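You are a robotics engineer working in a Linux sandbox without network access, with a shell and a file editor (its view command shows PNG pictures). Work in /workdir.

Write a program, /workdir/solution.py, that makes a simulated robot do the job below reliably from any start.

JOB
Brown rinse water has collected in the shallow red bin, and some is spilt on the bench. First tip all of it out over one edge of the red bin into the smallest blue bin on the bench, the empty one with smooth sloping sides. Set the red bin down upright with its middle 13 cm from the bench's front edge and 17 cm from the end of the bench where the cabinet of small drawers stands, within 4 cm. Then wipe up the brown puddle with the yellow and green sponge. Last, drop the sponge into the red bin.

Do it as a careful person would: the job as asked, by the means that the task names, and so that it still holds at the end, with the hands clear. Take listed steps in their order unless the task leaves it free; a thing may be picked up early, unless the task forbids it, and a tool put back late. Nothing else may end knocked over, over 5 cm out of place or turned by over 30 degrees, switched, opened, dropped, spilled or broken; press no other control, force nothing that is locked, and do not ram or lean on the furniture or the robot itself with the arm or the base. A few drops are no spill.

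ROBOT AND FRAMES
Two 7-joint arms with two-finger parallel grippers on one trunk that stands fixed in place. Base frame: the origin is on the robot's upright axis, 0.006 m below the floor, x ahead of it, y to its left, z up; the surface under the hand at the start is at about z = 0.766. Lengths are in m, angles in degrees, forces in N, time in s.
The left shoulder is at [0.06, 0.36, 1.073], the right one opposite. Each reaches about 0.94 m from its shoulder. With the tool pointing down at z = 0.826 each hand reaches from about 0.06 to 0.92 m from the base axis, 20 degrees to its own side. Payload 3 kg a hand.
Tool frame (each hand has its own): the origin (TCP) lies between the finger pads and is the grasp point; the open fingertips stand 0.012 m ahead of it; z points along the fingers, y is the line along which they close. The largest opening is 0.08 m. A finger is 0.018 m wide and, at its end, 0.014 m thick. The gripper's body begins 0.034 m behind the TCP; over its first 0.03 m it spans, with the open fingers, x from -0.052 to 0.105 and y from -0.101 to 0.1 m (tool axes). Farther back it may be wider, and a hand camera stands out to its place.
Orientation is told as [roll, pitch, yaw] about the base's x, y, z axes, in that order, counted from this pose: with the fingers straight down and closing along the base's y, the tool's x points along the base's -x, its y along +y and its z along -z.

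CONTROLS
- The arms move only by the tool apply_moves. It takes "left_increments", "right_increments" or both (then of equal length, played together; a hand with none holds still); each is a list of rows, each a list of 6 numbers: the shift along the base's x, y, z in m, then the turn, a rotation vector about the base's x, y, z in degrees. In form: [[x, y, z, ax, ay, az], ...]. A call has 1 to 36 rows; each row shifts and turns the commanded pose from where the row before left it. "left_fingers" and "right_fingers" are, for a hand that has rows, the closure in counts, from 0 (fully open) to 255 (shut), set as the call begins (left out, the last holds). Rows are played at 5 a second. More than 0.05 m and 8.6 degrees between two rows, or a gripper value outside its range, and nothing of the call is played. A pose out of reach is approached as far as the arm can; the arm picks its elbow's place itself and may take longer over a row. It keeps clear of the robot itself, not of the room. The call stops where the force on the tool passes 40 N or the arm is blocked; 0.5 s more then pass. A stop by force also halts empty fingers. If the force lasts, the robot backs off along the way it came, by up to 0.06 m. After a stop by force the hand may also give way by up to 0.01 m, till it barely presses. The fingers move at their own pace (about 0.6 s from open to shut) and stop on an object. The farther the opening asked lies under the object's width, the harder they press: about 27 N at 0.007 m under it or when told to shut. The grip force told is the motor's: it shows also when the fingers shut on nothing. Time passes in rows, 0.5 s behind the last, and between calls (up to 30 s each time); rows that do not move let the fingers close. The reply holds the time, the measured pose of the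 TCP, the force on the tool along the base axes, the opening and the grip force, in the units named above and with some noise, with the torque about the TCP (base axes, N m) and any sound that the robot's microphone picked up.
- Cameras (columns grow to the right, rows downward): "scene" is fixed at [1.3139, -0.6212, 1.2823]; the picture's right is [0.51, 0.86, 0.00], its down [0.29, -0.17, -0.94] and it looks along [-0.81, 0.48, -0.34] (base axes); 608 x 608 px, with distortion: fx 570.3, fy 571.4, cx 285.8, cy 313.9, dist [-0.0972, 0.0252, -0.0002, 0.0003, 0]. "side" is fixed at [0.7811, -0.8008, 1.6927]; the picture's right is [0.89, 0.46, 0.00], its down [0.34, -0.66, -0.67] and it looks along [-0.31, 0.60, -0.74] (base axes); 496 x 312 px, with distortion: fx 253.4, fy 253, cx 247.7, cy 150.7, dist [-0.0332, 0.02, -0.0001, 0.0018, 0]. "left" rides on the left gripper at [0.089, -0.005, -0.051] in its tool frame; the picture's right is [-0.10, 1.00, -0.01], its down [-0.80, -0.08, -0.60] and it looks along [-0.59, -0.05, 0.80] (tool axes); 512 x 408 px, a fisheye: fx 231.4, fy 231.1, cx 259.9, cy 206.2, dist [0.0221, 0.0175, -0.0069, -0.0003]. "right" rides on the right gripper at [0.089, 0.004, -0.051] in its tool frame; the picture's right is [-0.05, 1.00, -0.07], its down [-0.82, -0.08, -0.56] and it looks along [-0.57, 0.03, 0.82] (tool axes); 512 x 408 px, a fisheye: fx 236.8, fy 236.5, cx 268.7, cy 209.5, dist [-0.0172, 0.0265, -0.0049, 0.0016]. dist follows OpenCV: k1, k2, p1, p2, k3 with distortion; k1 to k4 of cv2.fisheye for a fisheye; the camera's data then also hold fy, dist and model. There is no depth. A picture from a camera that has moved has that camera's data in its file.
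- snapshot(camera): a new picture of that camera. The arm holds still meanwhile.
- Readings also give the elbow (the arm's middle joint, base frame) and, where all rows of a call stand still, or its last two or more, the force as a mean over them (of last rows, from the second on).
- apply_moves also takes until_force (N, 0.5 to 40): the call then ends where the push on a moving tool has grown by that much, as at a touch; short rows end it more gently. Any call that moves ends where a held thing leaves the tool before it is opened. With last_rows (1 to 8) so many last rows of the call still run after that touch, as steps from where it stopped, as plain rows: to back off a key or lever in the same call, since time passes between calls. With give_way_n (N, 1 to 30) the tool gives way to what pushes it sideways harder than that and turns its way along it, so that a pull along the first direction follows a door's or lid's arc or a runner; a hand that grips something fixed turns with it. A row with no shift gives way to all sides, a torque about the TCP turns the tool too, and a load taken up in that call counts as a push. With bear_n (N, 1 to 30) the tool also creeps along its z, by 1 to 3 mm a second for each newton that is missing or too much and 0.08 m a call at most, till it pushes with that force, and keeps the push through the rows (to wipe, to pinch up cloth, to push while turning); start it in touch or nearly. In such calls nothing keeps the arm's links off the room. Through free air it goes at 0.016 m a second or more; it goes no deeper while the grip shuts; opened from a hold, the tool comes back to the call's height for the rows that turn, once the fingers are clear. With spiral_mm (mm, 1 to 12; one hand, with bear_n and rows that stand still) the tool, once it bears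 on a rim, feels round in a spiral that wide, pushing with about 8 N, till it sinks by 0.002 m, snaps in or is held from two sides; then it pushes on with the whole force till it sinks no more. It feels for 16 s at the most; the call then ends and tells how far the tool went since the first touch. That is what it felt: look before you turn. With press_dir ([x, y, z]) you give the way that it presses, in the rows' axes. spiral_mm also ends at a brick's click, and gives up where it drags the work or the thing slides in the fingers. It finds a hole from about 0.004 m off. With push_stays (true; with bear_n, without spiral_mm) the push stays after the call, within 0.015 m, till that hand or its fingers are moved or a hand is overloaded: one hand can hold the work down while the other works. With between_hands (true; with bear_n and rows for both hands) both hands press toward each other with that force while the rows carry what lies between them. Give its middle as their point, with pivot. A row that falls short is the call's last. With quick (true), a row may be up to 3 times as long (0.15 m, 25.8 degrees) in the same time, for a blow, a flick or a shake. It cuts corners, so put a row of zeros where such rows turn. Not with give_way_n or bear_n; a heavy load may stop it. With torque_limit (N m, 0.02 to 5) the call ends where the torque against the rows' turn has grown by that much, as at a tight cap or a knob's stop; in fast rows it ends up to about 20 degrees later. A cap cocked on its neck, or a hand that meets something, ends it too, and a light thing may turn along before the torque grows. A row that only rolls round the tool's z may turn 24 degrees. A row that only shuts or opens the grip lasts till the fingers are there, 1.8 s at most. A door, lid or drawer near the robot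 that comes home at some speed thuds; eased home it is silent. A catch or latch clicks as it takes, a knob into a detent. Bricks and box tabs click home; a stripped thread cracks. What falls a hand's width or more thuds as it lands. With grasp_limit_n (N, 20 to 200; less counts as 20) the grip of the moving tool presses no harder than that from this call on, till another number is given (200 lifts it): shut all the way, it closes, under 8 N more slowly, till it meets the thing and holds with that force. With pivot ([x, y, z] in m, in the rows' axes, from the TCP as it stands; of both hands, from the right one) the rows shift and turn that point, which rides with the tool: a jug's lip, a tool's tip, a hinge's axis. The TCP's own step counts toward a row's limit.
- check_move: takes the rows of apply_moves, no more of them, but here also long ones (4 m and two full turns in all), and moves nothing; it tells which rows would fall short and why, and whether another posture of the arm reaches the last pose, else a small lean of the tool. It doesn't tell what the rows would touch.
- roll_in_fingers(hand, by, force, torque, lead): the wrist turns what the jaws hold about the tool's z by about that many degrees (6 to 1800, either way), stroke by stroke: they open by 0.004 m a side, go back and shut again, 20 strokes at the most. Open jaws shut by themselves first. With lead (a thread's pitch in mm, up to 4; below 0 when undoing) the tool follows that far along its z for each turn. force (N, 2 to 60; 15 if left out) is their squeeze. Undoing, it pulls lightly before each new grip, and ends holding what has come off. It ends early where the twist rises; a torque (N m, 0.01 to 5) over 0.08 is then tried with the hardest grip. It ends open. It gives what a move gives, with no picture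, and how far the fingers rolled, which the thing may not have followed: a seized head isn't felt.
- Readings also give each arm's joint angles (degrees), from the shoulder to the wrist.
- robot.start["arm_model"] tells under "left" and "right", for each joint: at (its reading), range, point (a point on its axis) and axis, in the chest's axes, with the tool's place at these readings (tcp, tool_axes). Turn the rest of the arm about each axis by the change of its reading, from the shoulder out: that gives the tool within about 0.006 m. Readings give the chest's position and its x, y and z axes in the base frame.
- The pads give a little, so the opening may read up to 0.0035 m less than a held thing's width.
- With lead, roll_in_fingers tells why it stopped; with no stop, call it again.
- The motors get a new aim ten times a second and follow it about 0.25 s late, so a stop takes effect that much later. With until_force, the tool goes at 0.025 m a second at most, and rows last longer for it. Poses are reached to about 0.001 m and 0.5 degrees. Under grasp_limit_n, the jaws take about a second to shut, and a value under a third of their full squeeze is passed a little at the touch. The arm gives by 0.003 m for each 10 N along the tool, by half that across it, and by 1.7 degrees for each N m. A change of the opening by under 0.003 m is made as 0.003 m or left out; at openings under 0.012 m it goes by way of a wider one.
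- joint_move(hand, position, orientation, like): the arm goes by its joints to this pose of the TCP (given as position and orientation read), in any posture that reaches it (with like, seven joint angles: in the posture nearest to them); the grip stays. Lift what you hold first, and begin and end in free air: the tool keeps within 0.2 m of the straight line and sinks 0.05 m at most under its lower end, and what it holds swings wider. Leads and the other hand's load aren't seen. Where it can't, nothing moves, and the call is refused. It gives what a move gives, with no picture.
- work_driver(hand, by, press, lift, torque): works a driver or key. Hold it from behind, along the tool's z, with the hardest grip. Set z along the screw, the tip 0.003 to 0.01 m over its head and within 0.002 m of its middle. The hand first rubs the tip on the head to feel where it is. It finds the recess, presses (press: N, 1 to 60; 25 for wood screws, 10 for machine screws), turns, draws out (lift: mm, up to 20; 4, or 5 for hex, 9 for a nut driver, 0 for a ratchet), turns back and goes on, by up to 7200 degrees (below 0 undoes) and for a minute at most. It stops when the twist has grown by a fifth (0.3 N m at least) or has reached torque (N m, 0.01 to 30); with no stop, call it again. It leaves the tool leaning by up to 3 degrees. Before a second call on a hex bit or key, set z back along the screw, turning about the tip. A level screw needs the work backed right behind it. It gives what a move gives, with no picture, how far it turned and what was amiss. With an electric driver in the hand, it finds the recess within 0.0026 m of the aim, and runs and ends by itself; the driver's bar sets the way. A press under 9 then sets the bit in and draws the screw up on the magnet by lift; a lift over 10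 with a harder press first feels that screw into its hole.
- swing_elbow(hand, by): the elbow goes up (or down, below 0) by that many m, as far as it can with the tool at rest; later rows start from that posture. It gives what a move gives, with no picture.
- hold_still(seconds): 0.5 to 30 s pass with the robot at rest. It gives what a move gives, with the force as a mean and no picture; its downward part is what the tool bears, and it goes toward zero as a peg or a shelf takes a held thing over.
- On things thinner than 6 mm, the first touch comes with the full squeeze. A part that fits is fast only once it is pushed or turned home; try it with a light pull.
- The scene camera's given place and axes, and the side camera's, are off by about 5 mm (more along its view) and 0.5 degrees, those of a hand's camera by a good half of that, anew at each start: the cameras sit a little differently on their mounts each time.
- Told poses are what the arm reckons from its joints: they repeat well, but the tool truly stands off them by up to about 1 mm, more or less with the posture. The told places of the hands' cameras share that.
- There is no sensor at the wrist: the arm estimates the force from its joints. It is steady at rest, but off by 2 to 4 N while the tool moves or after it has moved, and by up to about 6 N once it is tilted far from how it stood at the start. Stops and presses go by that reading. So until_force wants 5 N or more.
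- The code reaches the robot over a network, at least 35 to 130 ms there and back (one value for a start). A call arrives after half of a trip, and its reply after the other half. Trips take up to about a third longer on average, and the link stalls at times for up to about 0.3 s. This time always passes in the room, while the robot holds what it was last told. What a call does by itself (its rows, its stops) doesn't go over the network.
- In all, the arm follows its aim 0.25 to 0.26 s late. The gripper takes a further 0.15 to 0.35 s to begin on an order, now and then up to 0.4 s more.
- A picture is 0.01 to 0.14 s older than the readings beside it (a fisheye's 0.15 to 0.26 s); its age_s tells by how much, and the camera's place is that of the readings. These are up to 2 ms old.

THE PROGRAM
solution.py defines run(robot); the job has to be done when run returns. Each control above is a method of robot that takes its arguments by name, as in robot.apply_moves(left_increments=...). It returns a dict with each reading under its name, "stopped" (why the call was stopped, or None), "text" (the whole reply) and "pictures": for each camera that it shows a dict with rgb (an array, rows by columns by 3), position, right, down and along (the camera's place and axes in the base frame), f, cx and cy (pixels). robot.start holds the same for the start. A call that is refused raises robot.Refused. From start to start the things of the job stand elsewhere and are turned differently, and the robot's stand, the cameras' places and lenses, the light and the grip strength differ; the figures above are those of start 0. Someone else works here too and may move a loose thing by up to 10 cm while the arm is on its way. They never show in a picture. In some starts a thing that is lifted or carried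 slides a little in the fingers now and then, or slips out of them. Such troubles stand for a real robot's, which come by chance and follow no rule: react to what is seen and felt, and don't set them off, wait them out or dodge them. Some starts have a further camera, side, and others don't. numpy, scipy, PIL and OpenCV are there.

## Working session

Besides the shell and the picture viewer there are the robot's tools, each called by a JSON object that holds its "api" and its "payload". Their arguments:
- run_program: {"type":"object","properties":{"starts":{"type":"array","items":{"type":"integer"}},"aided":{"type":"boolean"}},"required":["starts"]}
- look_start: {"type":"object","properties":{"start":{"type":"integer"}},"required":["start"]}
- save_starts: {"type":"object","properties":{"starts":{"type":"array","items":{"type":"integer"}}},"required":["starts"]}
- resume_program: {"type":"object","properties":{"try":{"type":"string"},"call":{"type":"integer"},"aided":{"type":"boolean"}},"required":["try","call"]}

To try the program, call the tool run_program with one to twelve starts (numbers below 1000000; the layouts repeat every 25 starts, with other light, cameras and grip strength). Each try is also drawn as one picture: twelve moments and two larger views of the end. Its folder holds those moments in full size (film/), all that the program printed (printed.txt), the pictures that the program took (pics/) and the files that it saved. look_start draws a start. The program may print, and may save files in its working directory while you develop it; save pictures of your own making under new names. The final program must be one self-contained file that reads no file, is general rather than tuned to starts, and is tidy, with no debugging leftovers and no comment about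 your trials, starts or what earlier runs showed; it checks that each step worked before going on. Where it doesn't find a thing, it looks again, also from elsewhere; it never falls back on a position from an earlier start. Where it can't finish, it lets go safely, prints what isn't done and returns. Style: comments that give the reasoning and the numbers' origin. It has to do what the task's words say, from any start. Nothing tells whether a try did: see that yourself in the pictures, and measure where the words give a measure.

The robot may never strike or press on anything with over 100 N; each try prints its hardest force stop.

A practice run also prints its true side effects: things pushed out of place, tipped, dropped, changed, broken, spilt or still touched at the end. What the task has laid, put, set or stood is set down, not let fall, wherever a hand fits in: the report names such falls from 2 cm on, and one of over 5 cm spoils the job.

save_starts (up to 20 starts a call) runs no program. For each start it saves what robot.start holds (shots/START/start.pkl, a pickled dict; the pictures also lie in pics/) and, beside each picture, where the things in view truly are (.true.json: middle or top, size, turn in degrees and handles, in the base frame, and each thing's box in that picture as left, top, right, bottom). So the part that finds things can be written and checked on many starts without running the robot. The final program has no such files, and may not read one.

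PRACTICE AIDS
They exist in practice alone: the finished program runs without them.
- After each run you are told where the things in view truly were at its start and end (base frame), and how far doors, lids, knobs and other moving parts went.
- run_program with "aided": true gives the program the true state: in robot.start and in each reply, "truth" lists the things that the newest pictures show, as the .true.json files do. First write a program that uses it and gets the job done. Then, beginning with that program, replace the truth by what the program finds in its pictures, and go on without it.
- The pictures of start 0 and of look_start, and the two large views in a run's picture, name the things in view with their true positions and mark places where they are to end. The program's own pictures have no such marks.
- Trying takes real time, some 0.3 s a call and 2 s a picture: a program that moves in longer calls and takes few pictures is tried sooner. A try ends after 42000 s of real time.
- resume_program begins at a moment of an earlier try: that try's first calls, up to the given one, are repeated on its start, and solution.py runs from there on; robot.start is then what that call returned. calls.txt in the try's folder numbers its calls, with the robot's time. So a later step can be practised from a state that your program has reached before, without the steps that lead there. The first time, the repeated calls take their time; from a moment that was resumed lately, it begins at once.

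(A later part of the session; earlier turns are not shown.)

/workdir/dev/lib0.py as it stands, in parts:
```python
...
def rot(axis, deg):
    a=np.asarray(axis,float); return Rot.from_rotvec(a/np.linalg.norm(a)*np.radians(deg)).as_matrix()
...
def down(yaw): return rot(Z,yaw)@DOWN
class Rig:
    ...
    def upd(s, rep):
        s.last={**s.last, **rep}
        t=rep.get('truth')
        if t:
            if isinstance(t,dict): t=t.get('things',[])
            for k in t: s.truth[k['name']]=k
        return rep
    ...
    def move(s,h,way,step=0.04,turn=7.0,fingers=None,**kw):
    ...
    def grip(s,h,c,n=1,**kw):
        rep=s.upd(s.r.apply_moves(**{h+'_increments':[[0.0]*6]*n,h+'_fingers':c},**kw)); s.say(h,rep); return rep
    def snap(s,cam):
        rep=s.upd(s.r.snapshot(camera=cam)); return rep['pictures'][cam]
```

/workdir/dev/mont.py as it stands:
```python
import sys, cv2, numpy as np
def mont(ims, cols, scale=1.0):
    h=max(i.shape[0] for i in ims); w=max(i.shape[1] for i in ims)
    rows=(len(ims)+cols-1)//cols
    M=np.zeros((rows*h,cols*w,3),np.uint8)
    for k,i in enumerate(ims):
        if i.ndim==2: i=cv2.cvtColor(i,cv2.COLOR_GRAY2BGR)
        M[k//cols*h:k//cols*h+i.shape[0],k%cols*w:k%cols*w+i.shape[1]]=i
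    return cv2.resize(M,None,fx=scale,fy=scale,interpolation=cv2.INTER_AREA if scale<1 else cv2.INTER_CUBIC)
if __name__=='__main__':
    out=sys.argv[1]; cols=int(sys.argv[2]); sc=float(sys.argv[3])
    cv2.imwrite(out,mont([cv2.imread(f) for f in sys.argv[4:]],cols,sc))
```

{"api": "run_program", "payload": {"starts": [0], "aided": true}}

```text
start 0: the program ran to its end; ended at 29 s after 23 calls; force stops 0; side effects: sponge was laid on the spill, not wiped over it; picture: runs/002_start0/film.png
truly, at the start (base frame, m): red reject bin middle [0.555, 0.256, 0.804], turned 95.0 degrees; small blue parts bin middle [0.551, -0.086, 0.831], turned -92.0 degrees; packing bench front top [0.542, -0.449, 0.766], turned -93.0 degrees; sponge middle [0.619, -0.518, 0.783]
truly, at the end (base frame, m): red reject bin middle [0.561, 0.257, 0.804], turned 95.0 degrees; small blue parts bin middle [0.551, -0.086, 0.831], turned -92.0 degrees; packing bench front top [0.542, -0.449, 0.766], turned -93.0 degrees; sponge middle [0.619, -0.518, 0.783]; ring gauge middle [0.689, -0.441, 0.773], turned -137.0 degrees; no-go ring gauge middle [0.687, -0.554, 0.773], turned -126.0 degrees; steel shaft middle [0.895, -0.43, 0.799], turned 10.0 degrees; nylon shaft rest middle [0.903, -0.475, 0.785], turned -80.0 degrees; dull steel blank middle [0.911, -0.519, 0.8], turned 10.0 degrees; steel shaft middle [0.845, -0.275, 0.785], turned -10.0 degrees; steel shaft middle [0.863, -0.654, 0.785], turned -3.0 degrees; steel shaft middle [0.864, -0.663, 0.785], turned -3.0 degrees; steel shaft middle [0.861, -0.672, 0.785], turned -3.0 degrees; steel shaft middle [0.861, -0.682, 0.785], turned -3.0 degrees; steel shaft middle [0.863, -0.691, 0.785], turned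 -3.0 degrees; steel shaft middle [0.876, -0.256, 0.785], turned -3.0 degrees
truly, parts that move: tare key slides from 0 (shut) to 2 (open) mm: -0 at the start, -0 to -0 on the way, -0 at the end; scale power key slides from 0 (shut) to 2 (open) mm: -0 at the start, -0 to -0 on the way, -0 at the end
osition: [0.4973, 0.2518, 0.861]
left_orientation: [-0.4, 0.0, -85.0]
left_wrist_force: [0.0, -0.1, -2.0]
left_mean force: [0.01, -0.14, -2.21]
left_ft_torque: [0.1, 0.13, -0.02]
left_width: 0.0031
left_finger_force: 27.0
left_joint angles: [16.0, 7.0, -2.0, 146.9, 0.9, 26.5, -71.8]
left_elbow: [0.176, 0.33, 1.377]
right_position: [0.6196, -0.4681, 0.9326]
right_orientation: [0.0, 0.1, -0.1]
right_wrist_force: [1.4, -2.4, -2.7]
right_mean force: [1.36, -2.28, -2.66]
right_ft_torque: [0.15, 0.24, -0.13]
right_width: 0.08
right_finger_force: 0.0
right_joint angles: [-4.1, 14.1, -6.9, 122.2, 2.4, 43.9, -12.5]
right_elbow: [0.215, -0.381, 1.3601]
chest position: [0.0002, 0.0001, 1.0731]
chest axes: [[1.0, 0.0, -0.0001], [0.0, 1.0, 0.0], [0.0001, 0.0, 1.0]]
t=19.8 left p=[0.497, 0.2503, 1.0405] o=[0.0, -0.2, -85.0] F=[0.5, 0.1, -3.2] T=[0.03, 0.28, -0.04] w=0.0031 g=26.8 q=[15.8, -14.6, -1.7, 139.5, -0.3, 55.0, -70.7] stop=None pics=[] {"left joints allow a turn about the tool's z of": [140.0, -230.0]}
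{'name': 'red reject bin', 'centre': [0.56, 0.256, 1.025], 'size': [0.29, 0.13, 0.075], 'yaw': 95.0, 'tilt': 0, 'foot_top_z': [0.987, 1.063]}
t=21.5 left p=[0.497, 0.2503, 1.0403] o=[0.0, -0.2, -85.0] F=[-0.1, -0.2, -2.6] T=[0.09, 0.22, -0.03] w=0.0031 g=26.9 q=[15.8, -14.6, -1.7, 139.6, -0.3, 54.9, -70.7] stop=None pics=[] {'left_mean force': [-0.18, -0.17, -2.61], 'right_mean force': [1.34, -2.31, -2.23]}
t=25.0 left p=[0.4977, 0.2499, 0.8415] o=[0.3, -0.1, -85.0] F=[0.5, -0.2, -1.6] T=[0.09, 0.32, 0.12] w=0.0031 g=27.0 q=[15.4, 10.1, -1.2, 147.0, 0.6, 22.6, -71.3] stop=None pics=[] {"left joints allow a turn about the tool's z of": [180.0, -230.0]}
t=26.8 left p=[0.4966, 0.2514, 0.8187] o=[0.1, -0.1, -85.0] F=[0.0, -0.5, -0.5] T=[0.31, 0.06, 0.18] w=0.0031 g=26.9 q=[15.0, 13.8, -0.9, 146.7, 0.7, 19.4, -71.5] stop=None pics=[] {"left joints allow a turn about the tool's z of": [180.0, -230.0]}
t=28.0 left p=[0.4973, 0.251, 0.8188] o=[-0.1, 0.1, -85.0] F=[-0.2, -0.2, 0.5] T=[0.07, -0.04, 0.11] w=0.0402 g=0.0 q=[15.1, 13.9, -1.0, 146.4, 0.6, 19.7, -71.4] stop=None pics=[] {'left_mean force': [-0.1, -0.32, 0.21], 'right_mean force': [1.27, -2.46, -1.71], "left joints allow a turn about the tool's z of": [180.0, -230.0]}
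t=29.4 left p=[0.4965, 0.2512, 0.9413] o=[-0.1, 0.1, -85.0] F=[0.1, 0.4, 0.7] T=[0.07, 0.04, -0.01] w=0.0402 g=0.1 q=[14.8, -4.7, -0.8, 145.7, -0.2, 39.1, -70.8] stop=None pics=[] {"left joints allow a turn about the tool's z of": [140.0, -190.0]}
```

```bash
cd /workdir; ls runs/002_start0 runs/002_start0/pics; grep -E "^t=|^\{" runs/002_start0/printed.txt | cut -c1-260 | head -12; cat runs/002_start0/calls.txt | cut -c1-150 | head -5; python3 dev/mont.py /tmp/a.png 3 1 $(ls runs/002_start0/pics/*.png | grep -v 000_ | sed -n '1p;2p;3p;5p;7p;9p')
```

```text
runs/002_start0:
calls.txt
film
film.png
pics
printed.txt
solution.py

runs/002_start0/pics:
000_left.json
000_left.png
000_right.json
000_right.png
000_scene.json
000_scene.png
000_side.json
000_side.png
002_right.json
002_right.png
005_left.json
005_left.png
007_left.json
007_left.png
009_left.json
009_left.png
012_left.json
012_left.png
015_left.json
015_left.png
019_left.json
019_left.png
021_scene.json
021_scene.png
022_side.json
022_side.png
t=2.6 right p=[0.6194, -0.4686, 0.9327] o=[0.0, 0.2, -0.1] F=[-0.3, -1.6, -0.9] T=[0.07, 0.04, 0.0] w=0.08 g=0.0 q=[-4.2, 14.2, -6.9, 122.0, 2.5, 44.1, -12.6] stop=None pics=[] {"right joints allow a turn about the tool's z of": [160.0, -200.0]}
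t=5.8 left p=[0.4979, 0.2504, 0.9407] o=[-0.1, 0.2, -85.1] F=[-0.2, 0.1, 1.6] T=[0.17, -0.05, 0.2] w=0.08 g=0.1 q=[17.0, -4.4, -2.9, 145.3, -0.6, 39.2, -70.6] stop=None pics=[] {"left joints allow a turn about the tool's z of": [140.0, -190.0]}
t=6.9 left p=[0.4968, 0.2512, 0.8661] o=[0.2, 0.0, -85.0] F=[0.3, 0.3, 2.0] T=[-0.01, 0.0, 0.11] w=0.0402 g=0.1 q=[16.7, 6.1, -2.6, 147.2, 0.6, 26.5, -71.4] stop=None pics=[] {"left joints allow a turn about the tool's z of": [140.0, -190.0]}
t=9.5 left p=[0.4976, 0.2503, 0.8183] o=[0.2, 0.0, -85.0] F=[0.2, -0.3, 1.0] T=[0.09, -0.06, 0.17] w=0.0402 g=0.0 q=[16.2, 14.0, -1.9, 146.5, 1.4, 19.3, -71.9] stop=None pics=[] {"left joints allow a turn about the tool's z of": [180.0, -230.0]}
t=10.9 left p=[0.4974, 0.2502, 0.8184] o=[0.1, 0.0, -85.0] F=[-0.3, -0.5, 0.9] T=[0.44, 0.03, 0.2] w=0.0031 g=27.0 q=[16.2, 14.0, -1.9, 146.4, 1.4, 19.5, -71.9] stop=None pics=[] {'left_mean force': [-0.13, -0.39, 0.93], 'right_mean force': [0.78, -2.6, -2.63]
{'name': 'red reject bin', 'centre': [0.56, 0.256, 0.804], 'size': [0.29, 0.13, 0.075], 'yaw': 95.0, 'tilt': 0, 'foot_top_z': [0.766, 0.841]}
t=12.6 left p=[0.4975, 0.2502, 0.8184] o=[0.1, 0.0, -85.0] F=[-0.5, -0.2, 0.6] T=[-0.16, 0.0, 0.08] w=0.0031 g=26.7 q=[16.2, 14.0, -1.9, 146.4, 1.4, 19.5, -72.0] stop=None pics=[] {'left_mean force': [-0.32, -0.3, 0.62], 'right_mean force': [0.77, -2.58, -2.64
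t=15.0 left p=[0.4978, 0.2515, 0.8613] o=[-0.4, 0.0, -85.0] F=[0.0, 0.7, -1.9] T=[0.02, 0.13, -0.03] w=0.0031 g=27.2 q=[16.0, 7.0, -2.0, 146.7, 0.8, 26.6, -71.7] stop=None pics=[] {"left joints allow a turn about the tool's z of": [140.0, -200.0]}
{'name': 'red reject bin', 'centre': [0.56, 0.258, 0.846], 'size': [0.29, 0.13, 0.075], 'yaw': 95.0, 'tilt': 1, 'foot_top_z': [0.807, 0.884]}
t=16.6 left p=[0.4973, 0.2518, 0.861] o=[-0.4, 0.0, -85.0] F=[0.0, -0.1, -2.0] T=[0.1, 0.13, -0.02] w=0.0031 g=27.0 q=[16.0, 7.0, -2.0, 146.9, 0.9, 26.5, -71.8] stop=None pics=[] {'left_mean force': [0.01, -0.14, -2.21], 'right_mean force': [1.36, -2.28, -2.66
t=19.8 left p=[0.497, 0.2503, 1.0405] o=[0.0, -0.2, -85.0] F=[0.5, 0.1, -3.2] T=[0.03, 0.28, -0.04] w=0.0031 g=26.8 q=[15.8, -14.6, -1.7, 139.5, -0.3, 55.0, -70.7] stop=None pics=[] {"left joints allow a turn about the tool's z of": [140.0, -230.0]}
{'name': 'red reject bin', 'centre': [0.56, 0.256, 1.025], 'size': [0.29, 0.13, 0.075], 'yaw': 95.0, 'tilt': 0, 'foot_top_z': [0.987, 1.063]}
1 2.6 s apply_moves
2 2.7 s snapshot
3 5.8 s apply_moves
4 5.9 s snapshot
5 6.9 s apply_moves
```

View /tmp/a.png

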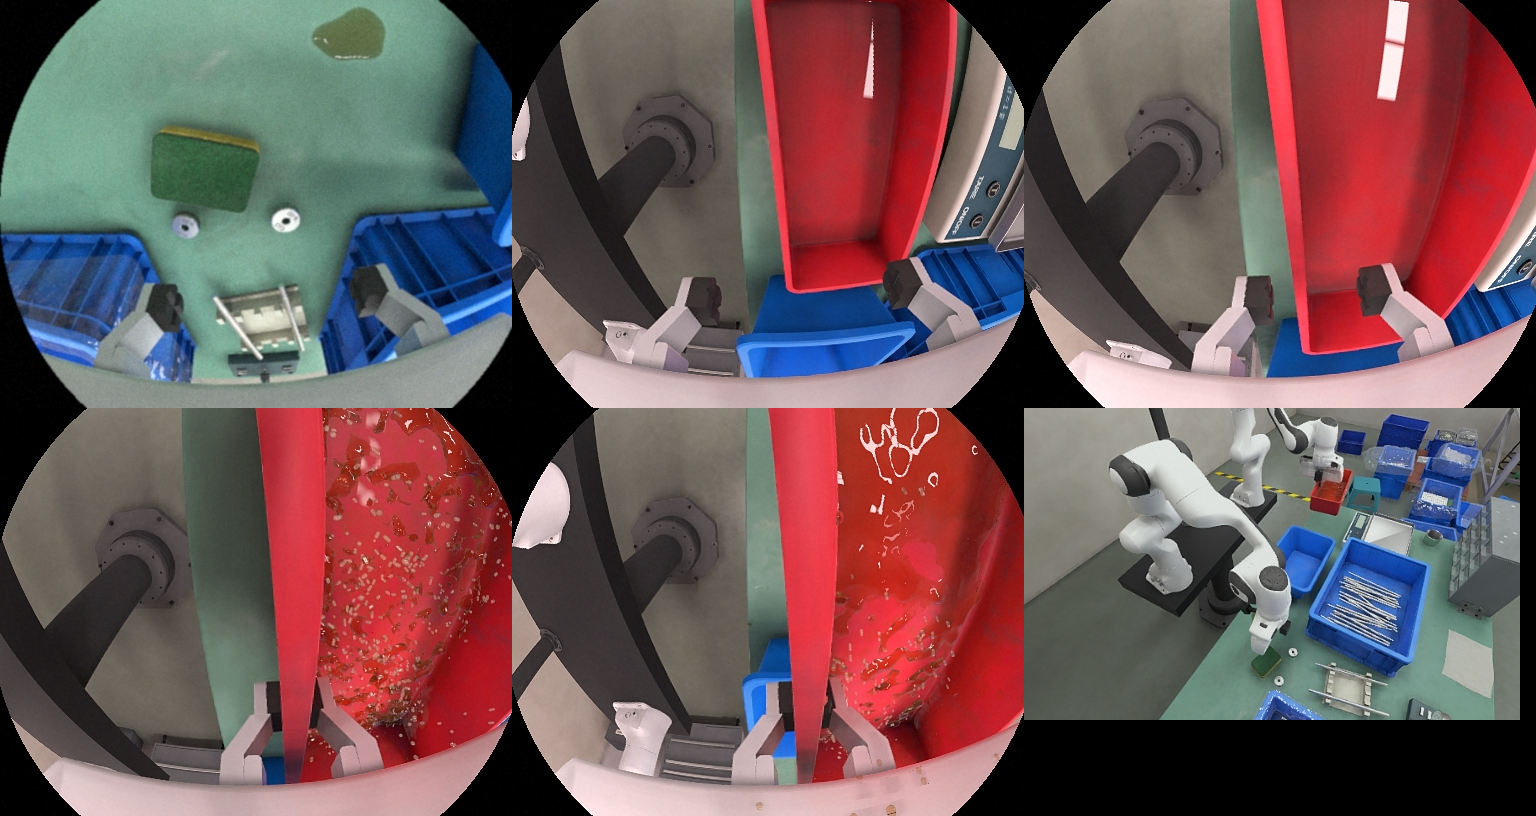

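View /workdir/runs/002_start0/film.png

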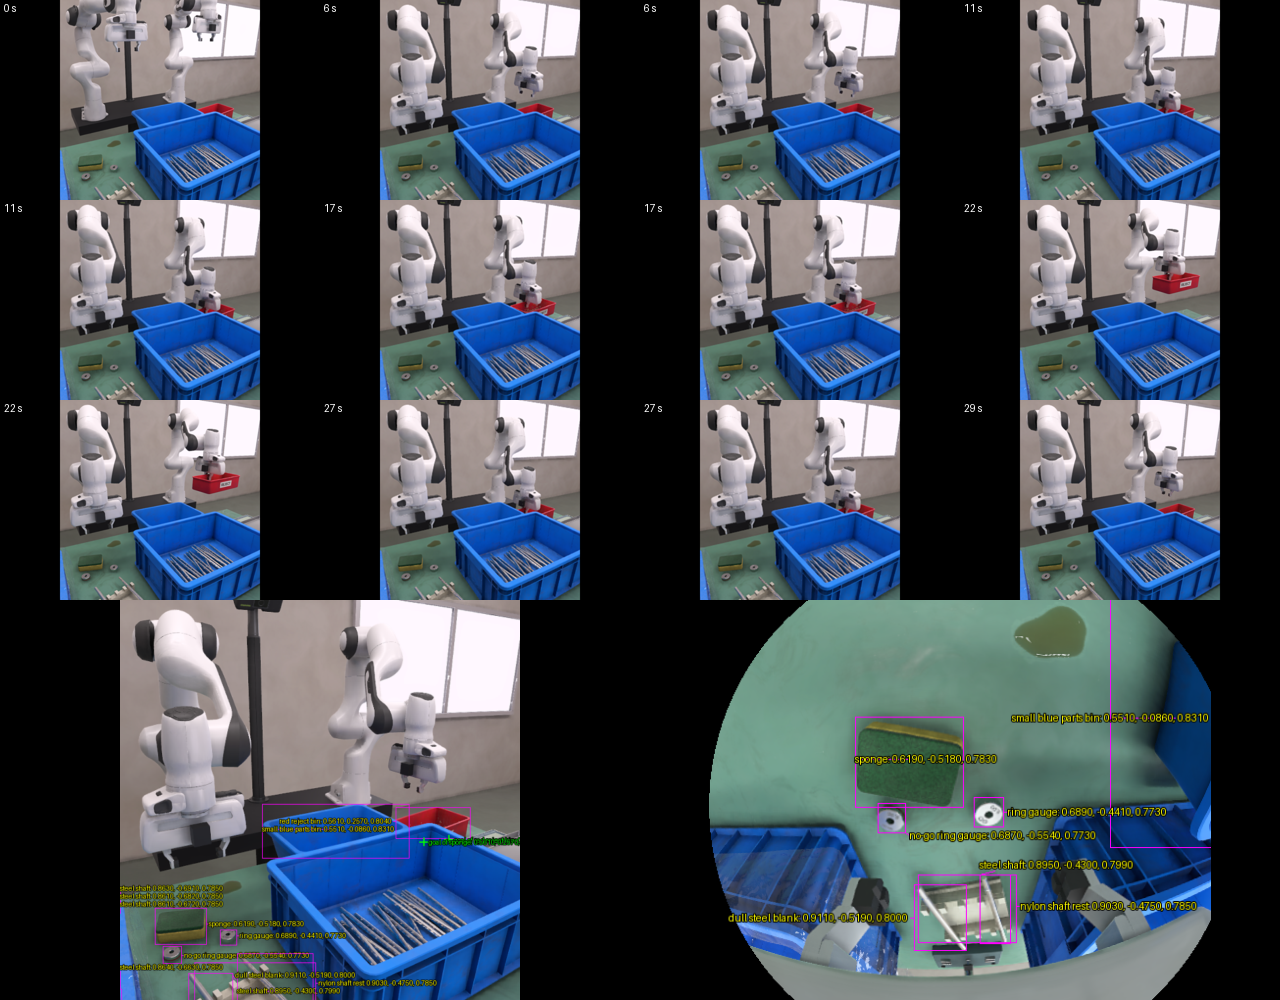

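```bash
cd /workdir; cat > dev/kin.py <<'E'
import numpy as np, pickle, sys
sys.path.insert(0,'dev')
from lib0 import *
from scipy.optimize import least_squares
s=pickle.load(open('shots/0/start.pkl','rb'))
def fk(h,q):
    m=s['arm_model'][h]; R=np.eye(3); t=np.zeros(3); pts=[]
    for p,a,q0,qi in zip(m['point'],m['axis'],m['at'],q):
        p=np.array(p); pts.append(R@p+t+[0,0,1.073])
        Ri=rot(a,qi-q0); t=R@(p-Ri@p)+t; R=R@Ri
    return R@np.array(m['tcp'])+t+[0,0,1.073], R@np.array(m['tool_axes']).T, pts
def ik(h,p,R,q0):
    def f(q):
        a,B,_=fk(h,q); return np.r_[(a-p)*1000,Rot.from_matrix(B@R.T).as_rotvec(degrees=True)*5,(q-q0)*0.02, q[2]*0.02]
    r=least_squares(f,q0); return r.x
if __name__=='__main__':
  for name,yaw0,yaw1,side in [('camdown',-90,-90,1),('camdown -45',-90,-45,1),('camup',90,90,-1),('camup70',90,70,-1),('camup turn',-90,-220,-1)]:
    q=np.array(s['left_joint angles']); print(name)
    for y in np.linspace(0,yaw0,5): q=ik('left',np.array([0.5,0.35,1.0]),down(y),q)
    for k in np.linspace(0,1,6): q=ik('left',np.array([0.5,0.35-0.45*k,1.0]),down(yaw0+(yaw1-yaw0)*k),q)
    for t in range(0,121,15):
        R=down(yaw1); R=R@rot(Y,-side*t)
        q=ik('left',np.array([0.48,-0.1,1.02]),R,q); print(t,q.round(),R[:,2].round(2),(R[:,0]*side).round(2),fk('left',q)[2][5].round(2))
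E
python3 dev/kin.py
```

```text
camdown
0 [ 44.  16.   4. 106.  -1.  59. -42.] [ 0.  0. -1.] [-0.  1.  0.] [ 0.42 -0.03  1.23]
15 [ 42.  11.   4. 116.  14.  44. -54.] [ 0.   -0.26 -0.97] [-0.    0.97 -0.26] [0.41 0.   1.21]
30 [ 41.   9.   5. 122.  38.  33. -74.] [ 0.   -0.5  -0.87] [-0.    0.87 -0.5 ] [0.4  0.02 1.19]
45 [  40.    8.    5.  124.   68.   32. -101.] [ 0.   -0.71 -0.71] [-0.    0.71 -0.71] [0.39 0.03 1.18]
60 [  38.    9.    3.  125.   93.   40. -124.] [ 0.   -0.87 -0.5 ] [-0.    0.5  -0.87] [0.41 0.05 1.17]
75 [  36.   10.    2.  128.  109.   54. -139.] [ 0.   -0.97 -0.26] [-0.    0.26 -0.97] [0.42 0.08 1.14]
90 [  33.   15.    1.  129.  119.   71. -149.] [ 0. -1. -0.] [-0.  0. -1.] [0.43 0.11 1.1 ]
105 [  30.   21.    2.  129.  125.   88. -156.] [ 0.   -0.97  0.26] [ 0.   -0.26 -0.97] [0.44 0.12 1.04]
120 [  29.   30.    3.  127.  129.  105. -160.] [ 0.   -0.87  0.5 ] [ 0.   -0.5  -0.87] [0.45 0.12 0.99]
camdown -45
0 [ 44.  15.   3. 106.  -1.  59.   3.] [ 0.  0. -1.] [-0.71  0.71  0.  ] [ 0.42 -0.03  1.23]
15 [ 46.   9.   2. 119.  -2.  37.   4.] [ 0.18 -0.18 -0.97] [-0.68  0.68 -0.26] [0.39 0.   1.2 ]
30 [ 47.   7.   1. 130.  -5.  14.   7.] [ 0.35 -0.35 -0.87] [-0.61  0.61 -0.5 ] [0.36 0.03 1.16]
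45 [ 65.   9. -17. 137.   5. -10.  -1.] [ 0.5  -0.5  -0.71] [-0.5   0.5  -0.71] [0.33 0.05 1.1 ]
60 [ 59.  15. -10. 140.   4. -34.   1.] [ 0.61 -0.61 -0.5 ] [-0.35  0.35 -0.87] [0.32 0.06 1.05]
75 [ 55.  24.  -7. 138.   4. -57.   2.] [ 0.68 -0.68 -0.26] [-0.18  0.18 -0.97] [0.32 0.06 0.99]
90 [ 53.  35.  -5. 132.   5. -76.   2.] [ 0.71 -0.71 -0.  ] [-0.  0. -1.] [0.34 0.05 0.93]
105 [ 52.  45.  -3. 122.   5. -92.   1.] [ 0.68 -0.68  0.26] [ 0.18 -0.18 -0.97] [0.36 0.03 0.88]
120 [  51.   55.   -2.  110.    5. -104.    1.] [ 0.61 -0.61  0.5 ] [ 0.35 -0.35 -0.87] [ 0.39 -0.    0.84]
camup
0 [ 43.  15.   4. 106.  -1.  59. 139.] [ 0.  0. -1.] [ 0.  1. -0.] [ 0.42 -0.03  1.23]
15 [ 42.  11.   4. 116.  14.  44. 126.] [-0.   -0.26 -0.97] [ 0.    0.97 -0.26] [0.41 0.   1.21]
30 [ 40.   9.   5. 122.  38.  33. 106.] [-0.   -0.5  -0.87] [ 0.    0.87 -0.5 ] [0.4  0.02 1.19]
45 [ 40.   8.   5. 124.  68.  32.  79.] [-0.   -0.71 -0.71] [ 0.    0.71 -0.71] [0.39 0.03 1.18]
60 [ 38.   9.   3. 125.  93.  40.  56.] [-0.   -0.87 -0.5 ] [ 0.    0.5  -0.87] [0.41 0.05 1.17]
75 [ 36.  10.   2. 128. 109.  54.  41.] [-0.   -0.97 -0.26] [ 0.    0.26 -0.97] [0.42 0.08 1.14]
90 [ 33.  15.   1. 129. 119.  71.  31.] [-0. -1. -0.] [ 0.  0. -1.] [0.43 0.11 1.1 ]
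105 [ 30.  21.   2. 129. 125.  88.  24.] [-0.   -0.97  0.26] [-0.   -0.26 -0.97] [0.44 0.12 1.04]
120 [ 29.  30.   3. 127. 129. 105.  20.] [-0.   -0.87  0.5 ] [-0.   -0.5  -0.87] [0.45 0.12 0.99]
camup70
0 [ 43.  16.   5. 106.  -1.  59. 119.] [ 0.  0. -1.] [ 0.34  0.94 -0.  ] [ 0.42 -0.03  1.23]
15 [ 40.  13.   5. 112.  16.  50. 105.] [-0.09 -0.24 -0.97] [ 0.33  0.91 -0.26] [ 0.43 -0.    1.21]
30 [ 38.  12.   5. 115.  38.  47.  88.] [-0.17 -0.47 -0.87] [ 0.3   0.81 -0.5 ] [0.43 0.02 1.2 ]
45 [ 35.  12.   4. 117.  58.  51.  71.] [-0.24 -0.66 -0.71] [ 0.24  0.66 -0.71] [0.45 0.05 1.19]
60 [ 33.  14.   3. 118.  75.  59.  57.] [-0.3  -0.81 -0.5 ] [ 0.17  0.47 -0.87] [0.46 0.07 1.17]
75 [ 29.  17.   3. 119.  87.  70.  46.] [-0.33 -0.91 -0.26] [ 0.09  0.24 -0.97] [0.48 0.09 1.13]
90 [ 27.  22.   3. 118.  97.  83.  39.] [-0.34 -0.94 -0.  ] [ 0.  0. -1.] [0.5  0.11 1.09]
105 [ 24.  29.   4. 117. 104.  97.  34.] [-0.33 -0.91  0.26] [-0.09 -0.24 -0.97] [0.51 0.12 1.04]
120 [ 23.  37.   5. 115. 110. 110.  30.] [-0.3  -0.81  0.5 ] [-0.17 -0.47 -0.87] [0.51 0.12 0.98]
camup turn
0 [  42.   16.    6.  106.   -2.   59. -171.] [ 0.  0. -1.] [-0.77  0.64 -0.  ] [ 0.42 -0.03  1.23]
15 [  45.    9.    3.  119.   -4.   37. -169.] [ 0.2  -0.17 -0.97] [-0.74  0.62 -0.26] [0.39 0.   1.2 ]
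30 [  46.    7.    0.  129.  -14.   15. -161.] [ 0.38 -0.32 -0.87] [-0.66  0.56 -0.5 ] [0.36 0.04 1.16]
45 [ 48.   9.  -9. 126. -81.  -2. -99.] [ 0.54 -0.45 -0.71] [-0.54  0.45 -0.71] [0.42 0.07 1.16]
60 [  37.    9.    8.  121. -151.   11.  -27.] [ 0.66 -0.56 -0.5 ] [-0.38  0.32 -0.87] [0.4  0.02 1.19]
75 [  41.    7.    7.  129. -164.   32.  -12.] [ 0.74 -0.62 -0.26] [-0.2   0.17 -0.97] [0.36 0.03 1.16]
90 [  45.    8.    5.  136. -168.   56.   -8.] [ 0.77 -0.64 -0.  ] [-0.  0. -1.] [0.33 0.04 1.11]
105 [  47.   14.    3.  139. -170.   79.   -5.] [ 0.74 -0.62  0.26] [ 0.2  -0.17 -0.97] [0.31 0.05 1.05]
120 [  49.   23.    2.  138. -171.  102.   -4.] [ 0.66 -0.56  0.5 ] [ 0.38 -0.32 -0.87] [0.31 0.05 0.99]
```

```bash
cd /workdir; sed -i "s/ pics={list(rep.get('pictures',{}))}\", {k:v for k,v in rep.items() if k not in s.r.start})/\", {k:v for k,v in rep.items() if k not in s.r.start and 'allow' not in k and 'mean' not in k and k!='truth'})/" dev/lib0.py; cat > dev/e2.py <<'E'
def run(robot):
    g=Rig(robot)
    b=g.truth['red reject bin']; c=np.array(b['centre']); z0,z1=b['foot_top_z']
    bb=g.truth['small blue parts bin']; bc=np.array(bb['centre']); byaw=bb['yaw']%180-90
    be=g.truth['packing bench front']; gy=be['yaw']%180-90; goal=np.array(be['top'])+rot(Z,gy)@Y*0.805
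    yaw=(b['yaw'])%180-90   # turn of the short axis from +x
    n=rot(Z,yaw)@X
    g.move('right',[([0.45,-0.55,1.1],down(0))])
    near=c-n*0.0635; near[2]=z1
    R=down(yaw-90)
    g.move('left',[(near+[0,0,0.10],R),(near+[0,0,0.025],R)],fingers=160)
    rep=g.move('left',[(near+[0,0,-0.025],R)],until_force=8); g.snap('left')
    g.grip('left',215); g.snap('left')
    rep=g.grip('left',255,grasp_limit_n=60); g.snap('left'); print(g.truth['red reject bin'])
    g.move('left',[(near+[0,0,-0.015],R)],step=0.002)
    g.move('left',[(near+[0,0,0.14],R)],step=0.012); g.snap('left'); print(g.truth['red reject bin'])
    lip_t=np.array([0.145,0.0635,-0.025])
    u=rot(Z,byaw)@Y
    def pose(t,h,s=-0.03):
        S=down(byaw-90)@rot(Y,-t); lip=bc+u*s; lip[2]=z0+h
        return lip-S@lip_t,S
    g.move('left',[pose(0,0.24,0.03)],step=0.012,turn=2); g.snap('left'); g.snap('right')
    g.move('left',[pose(t,0.24-0.09*t/45,0.03-0.06*t/45) for t in np.arange(2.5,46,2.5)]); g.snap('left'); g.snap('scene'); print(g.truth['red reject bin'])
    for a in (45,60,75,90):
        g.move('left',[pose(t,np.interp(t,[45,65],[0.15,0.125])) for t in np.arange(a+1,a+15.5,1)]); g.snap('left'); g.snap('scene'); print(g.truth['red reject bin'])
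    g.upd(robot.hold_still(seconds=3)); g.snap('left'); g.snap('scene'); g.snap('right'); g.snap('side')
    g.move('left',[pose(t,np.interp(t,[0,45,65],[0.24,0.15,0.125]),np.interp(t,[0,45],[0.03,-0.03])) for t in np.arange(100,-1,-5)]); g.snap('left'); print(g.truth['red reject bin'])
    R=down(gy-90); p=goal-rot(Z,gy)@X*0.0635; p[2]=z1-0.025
    g.move('left',[(p+[0,0,0.165],R),(p+[0,0,0.02],R)],step=0.025)
    g.move('left',[(p+[0,0,-0.01],R)],step=0.003,until_force=7)
    g.grip('left',160)
    g.move('left',[(p+[0,0,0.1],R),([0.5,0.25,1.1],down(0))]); g.snap('left')
E
cat dev/lib0.py dev/e2.py > solution.py
```

```text
(no output)
```

{"api": "run_program", "payload": {"starts": [0], "aided": true}}

```text
start 0: the program ran to its end; ended at 67 s after 42 calls; force stops 0; side effects: sponge was laid on the spill, not wiped over it; picture: runs/003_start0/film.png
truly, at the start (base frame, m): red reject bin middle [0.555, 0.256, 0.804], turned 95.0 degrees; small blue parts bin middle [0.551, -0.086, 0.831], turned -92.0 degrees; packing bench front top [0.542, -0.449, 0.766], turned -93.0 degrees; sponge middle [0.619, -0.518, 0.783]
truly, at the end (base frame, m): red reject bin middle [0.584, 0.355, 0.804], turned 87.0 degrees; small blue parts bin middle [0.551, -0.086, 0.831], turned -92.0 degrees; packing bench front top [0.542, -0.449, 0.766], turned -93.0 degrees; sponge middle [0.619, -0.518, 0.783]; tare key middle [0.733, 0.241, 0.83], slid to -0.0 (shut 0.0, open 0.002); scale power key middle [0.733, 0.195, 0.83], slid to -0.0 (shut 0.0, open 0.002); no-go ring gauge middle [0.687, -0.554, 0.773], turned -126.0 degrees; ring gauge middle [0.689, -0.441, 0.773], turned -137.0 degrees
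truly, parts that move: tare key slides from 0 (shut) to 2 (open) mm: -0 at the start, -0 to -0 on the way, -0 at the end; scale power key slides from 0 (shut) to 2 (open) mm: -0 at the start, -0 to -0 on the way, -0 at the end
 45.3, 69.9, 114.0, 43.6, 4.9, -97.6] stop=None {}
{'name': 'red reject bin', 'centre': [0.547, -0.22, 1.004], 'size': [0.29, 0.13, 0.075], 'yaw': 88.0, 'tilt': 60, 'foot_top_z': [0.86, 1.149]}
t=36.4 left p=[0.4851, -0.1751, 1.0247] o=[0.1, -75.2, -92.3] F=[0.7, 1.0, 0.1] T=[0.17, 0.03, 0.2] w=0.0031 g=27.1 q=[-23.5, 69.3, 86.3, 121.0, 40.7, -3.0, -113.8] stop=None {}
{'name': 'red reject bin', 'centre': [0.548, -0.189, 1.021], 'size': [0.29, 0.13, 0.075], 'yaw': 88.0, 'tilt': 76, 'foot_top_z': [0.871, 1.171]}
t=40.2 left p=[0.4857, -0.1388, 1.0362] o=[96.4, -89.8, 171.9] F=[0.3, 2.1, 0.7] T=[0.28, 0.01, 0.11] w=0.0031 g=27.3 q=[-32.5, 91.2, 92.0, 127.6, 34.0, -4.0, -124.1] stop=None {}
{'name': 'red reject bin', 'centre': [0.549, -0.153, 1.036], 'size': [0.29, 0.13, 0.075], 'yaw': -70.0, 'tilt': 90, 'foot_top_z': [0.89, 1.181]}
t=43.9 left p=[0.4875, -0.1002, 1.0373] o=[179.6, -75.0, 88.3] F=[0.3, 0.7, 2.7] T=[0.46, -0.07, 0.13] w=0.0031 g=27.2 q=[-40.3, 98.7, 90.9, 127.9, 55.3, 10.2, -150.9] stop=None {}
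{'name': 'red reject bin', 'centre': [0.55, -0.114, 1.04], 'size': [0.29, 0.13, 0.075], 'yaw': -92.0, 'tilt': 105, 'foot_top_z': [0.89, 1.19]}
t=52.8 left p=[0.4832, -0.1978, 0.9814] o=[-0.2, -0.1, -91.6] F=[0.5, -1.5, -0.4] T=[0.16, 0.03, 0.13] w=0.0031 g=26.9 q=[45.4, 31.9, 9.2, 86.9, -5.3, 61.7, -35.9] stop=None {}
{'name': 'red reject bin', 'centre': [0.547, -0.2, 0.967], 'size': [0.29, 0.13, 0.075], 'yaw': 88.0, 'tilt': 1, 'foot_top_z': [0.928, 1.007]}
t=59.2 left p=[0.5204, 0.3586, 0.8361] o=[0.0, 0.2, -92.9] F=[0.1, -0.3, -0.7] T=[0.14, 0.1, 0.2] w=0.0031 g=26.7 q=[14.7, 12.5, -13.3, 144.9, 6.7, 23.0, -97.5] stop=None {}
t=61.7 left p=[0.5209, 0.3588, 0.8166] o=[0.2, 0.1, -93.4] F=[1.1, -1.2, 1.1] T=[-0.11, 0.16, 0.17] w=0.0031 g=26.6 q=[13.3, 15.7, -11.6, 144.5, 8.8, 20.1, -99.6] stop=stopped in row 10 (left hand): the force on the tool changed by as much as was asked; the commanded pose now lies on the row's line, as far along as the tool got {'stopped in row 10 (left hand)': "the force on the tool changed by as much as was asked; the commanded pose now lies on the row's line, as far along as the tool got"}
t=62.9 left p=[0.5208, 0.3588, 0.8166] o=[0.2, 0.1, -93.4] F=[1.3, -0.9, 0.5] T=[0.21, 0.04, 0.18] w=0.03 g=0.0 q=[13.3, 15.7, -11.6, 144.5, 8.9, 20.1, -99.6] stop=None {}
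t=66.9 left p=[0.4994, 0.2499, 1.0992] o=[-0.2, -0.5, 0.1] F=[1.3, -0.2, -0.3] T=[0.06, 0.13, 0.09] w=0.03 g=0.1 q=[11.9, -17.9, 2.0, 133.8, 0.7, 63.6, 13.6] stop=None {}
```

```bash
cd /workdir; R=runs/003_start0; grep -E "^t=|^\{" $R/printed.txt | cut -c1-200 | head -16; ls $R/pics | grep png | tr '\n' ' '; python3 dev/mont.py /tmp/a.png 3 0.8 $(ls $R/pics/*scene.png | grep -v 000_);  python3 dev/mont.py /tmp/b.png 5 0.6 $(ls $R/pics/*{left,right}.png | grep -v 000_)
```

```text
t=2.2 right p=[0.4496, -0.5503, 1.0997] o=[0.1, 0.1, -0.1] F=[1.1, -1.2, -1.9] T=[0.09, 0.1, -0.15] w=0.08 g=0.0 q=[-6.0, -22.1, -18.3, 136.3, -7.4, 65.1, -19.8] stop=None {}
t=5.8 left p=[0.4906, 0.2504, 0.8648] o=[0.0, -0.3, -84.9] F=[-0.7, -0.4, 2.1] T=[0.2, -0.08, 0.18] w=0.0296 g=0.0 q=[17.3, 5.5, -3.0, 148.3, 1.3, 26.1, -71.7] stop=None {}
t=8.3 left p=[0.4919, 0.2501, 0.8167] o=[0.3, 0.1, -84.9] F=[1.1, 0.1, 1.2] T=[0.02, 0.0, 0.13] w=0.0296 g=0.0 q=[17.1, 13.8, -2.5, 147.5, 1.2, 18.6, -71.4] stop=None {}
t=9.6 left p=[0.492, 0.2502, 0.8168] o=[-0.1, 0.4, -84.9] F=[1.1, 0.1, 0.7] T=[0.04, 0.02, 0.14] w=0.0129 g=0.0 q=[17.3, 13.8, -2.7, 147.2, 0.9, 19.3, -71.1] stop=None {}
t=10.9 left p=[0.492, 0.2503, 0.8168] o=[0.0, 0.4, -85.4] F=[0.4, 0.4, 0.7] T=[0.29, -0.06, 0.17] w=0.0031 g=27.1 q=[17.2, 13.8, -2.6, 147.2, 0.8, 19.2, -71.4] stop=None {}
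{'name': 'red reject bin', 'centre': [0.555, 0.255, 0.804], 'size': [0.29, 0.13, 0.075], 'yaw': 95.0, 'tilt': 0, 'foot_top_z': [0.766, 0.841]}
t=12.5 left p=[0.492, 0.2499, 0.826] o=[-0.1, -0.1, -84.5] F=[0.3, 1.2, -2.6] T=[0.01, 0.07, 0.01] w=0.0031 g=27.1 q=[16.8, 12.1, -2.2, 147.6, 1.7, 20.4, -71.5] stop=None {}
t=15.7 left p=[0.4912, 0.2507, 0.9809] o=[0.1, 0.2, -85.4] F=[0.1, 0.3, -2.6] T=[0.14, 0.15, 0.06] w=0.0031 g=27.0 q=[16.6, -10.2, -2.3, 144.7, -0.8, 45.4, -70.4] stop=None {}
{'name': 'red reject bin', 'centre': [0.554, 0.255, 0.968], 'size': [0.29, 0.13, 0.075], 'yaw': 95.0, 'tilt': 0, 'foot_top_z': [0.93, 1.006]}
t=23.6 left p=[0.4845, -0.1743, 0.98] o=[0.4, -0.2, -91.4] F=[-0.1, 0.7, -1.9] T=[0.06, 0.15, 0.12] w=0.0031 g=26.4 q=[39.0, 28.8, 15.0, 92.9, -8.6, 58.9, -34.7] stop=None {}
t=24.6 left p=[0.4846, -0.1983, 0.9798] o=[0.1, -0.3, -91.8] F=[-0.5, -0.3, -2.4] T=[0.2, 0.16, 0.04] w=0.0031 g=27.3 q=[42.0, 32.3, 13.4, 87.1, -8.0, 61.3, -34.6] stop=None {}
t=28.9 left p=[0.482, -0.2335, 1.0009] o=[-0.1, -45.0, -91.8] F=[0.9, 1.5, -0.5] T=[-0.06, 0.15, 0.02] w=0.0031 g=26.8 q=[13.8, 32.3, 44.4, 107.5, 30.5, 16.4, -72.3] stop=None {}
{'name': 'red reject bin', 'centre': [0.546, -0.244, 0.991], 'size': [0.29, 0.13, 0.075], 'yaw': 88.0, 'tilt': 45, 'foot_top_z': [0.862, 1.121]}
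t=32.6 left p=[0.4835, -0.2084, 1.0104] o=[0.4, -59.9, -92.2] F=[0.1, 0.9, -0.4] T=[0.1, 0.1, 0.1] w=0.0031 g=27.3 q=[-8.4, 45.3, 69.9, 114.0, 43.6, 4.9, -97.6] stop=None {}
{'name': 'red reject bin', 'centre': [0.547, -0.22, 1.004], 'size': [0.29, 0.13, 0.075], 'yaw': 88.0, 'tilt': 60, 'foot_top_z': [0.86, 1.149]}
t=36.4 left p=[0.4851, -0.1751, 1.0247] o=[0.1, -75.2, -92.3] F=[0.7, 1.0, 0.1] T=[0.17, 0.03, 0.2] w=0.0031 g=27.1 q=[-23.5, 69.3, 86.3, 121.0, 40.7, -3.0, -113.8] stop=None {}
000_left.png 000_right.png 000_scene.png 000_side.png 005_left.png 007_left.png 010_left.png 013_left.png 017_left.png 018_right.png 021_left.png 022_scene.png 024_left.png 025_scene.png 027_left.png 028_scene.png 030_left.png 031_scene.png 033_left.png 034_scene.png 036_left.png 037_scene.png 038_right.png 039_side.png 041_left.png 049_left.png 
```

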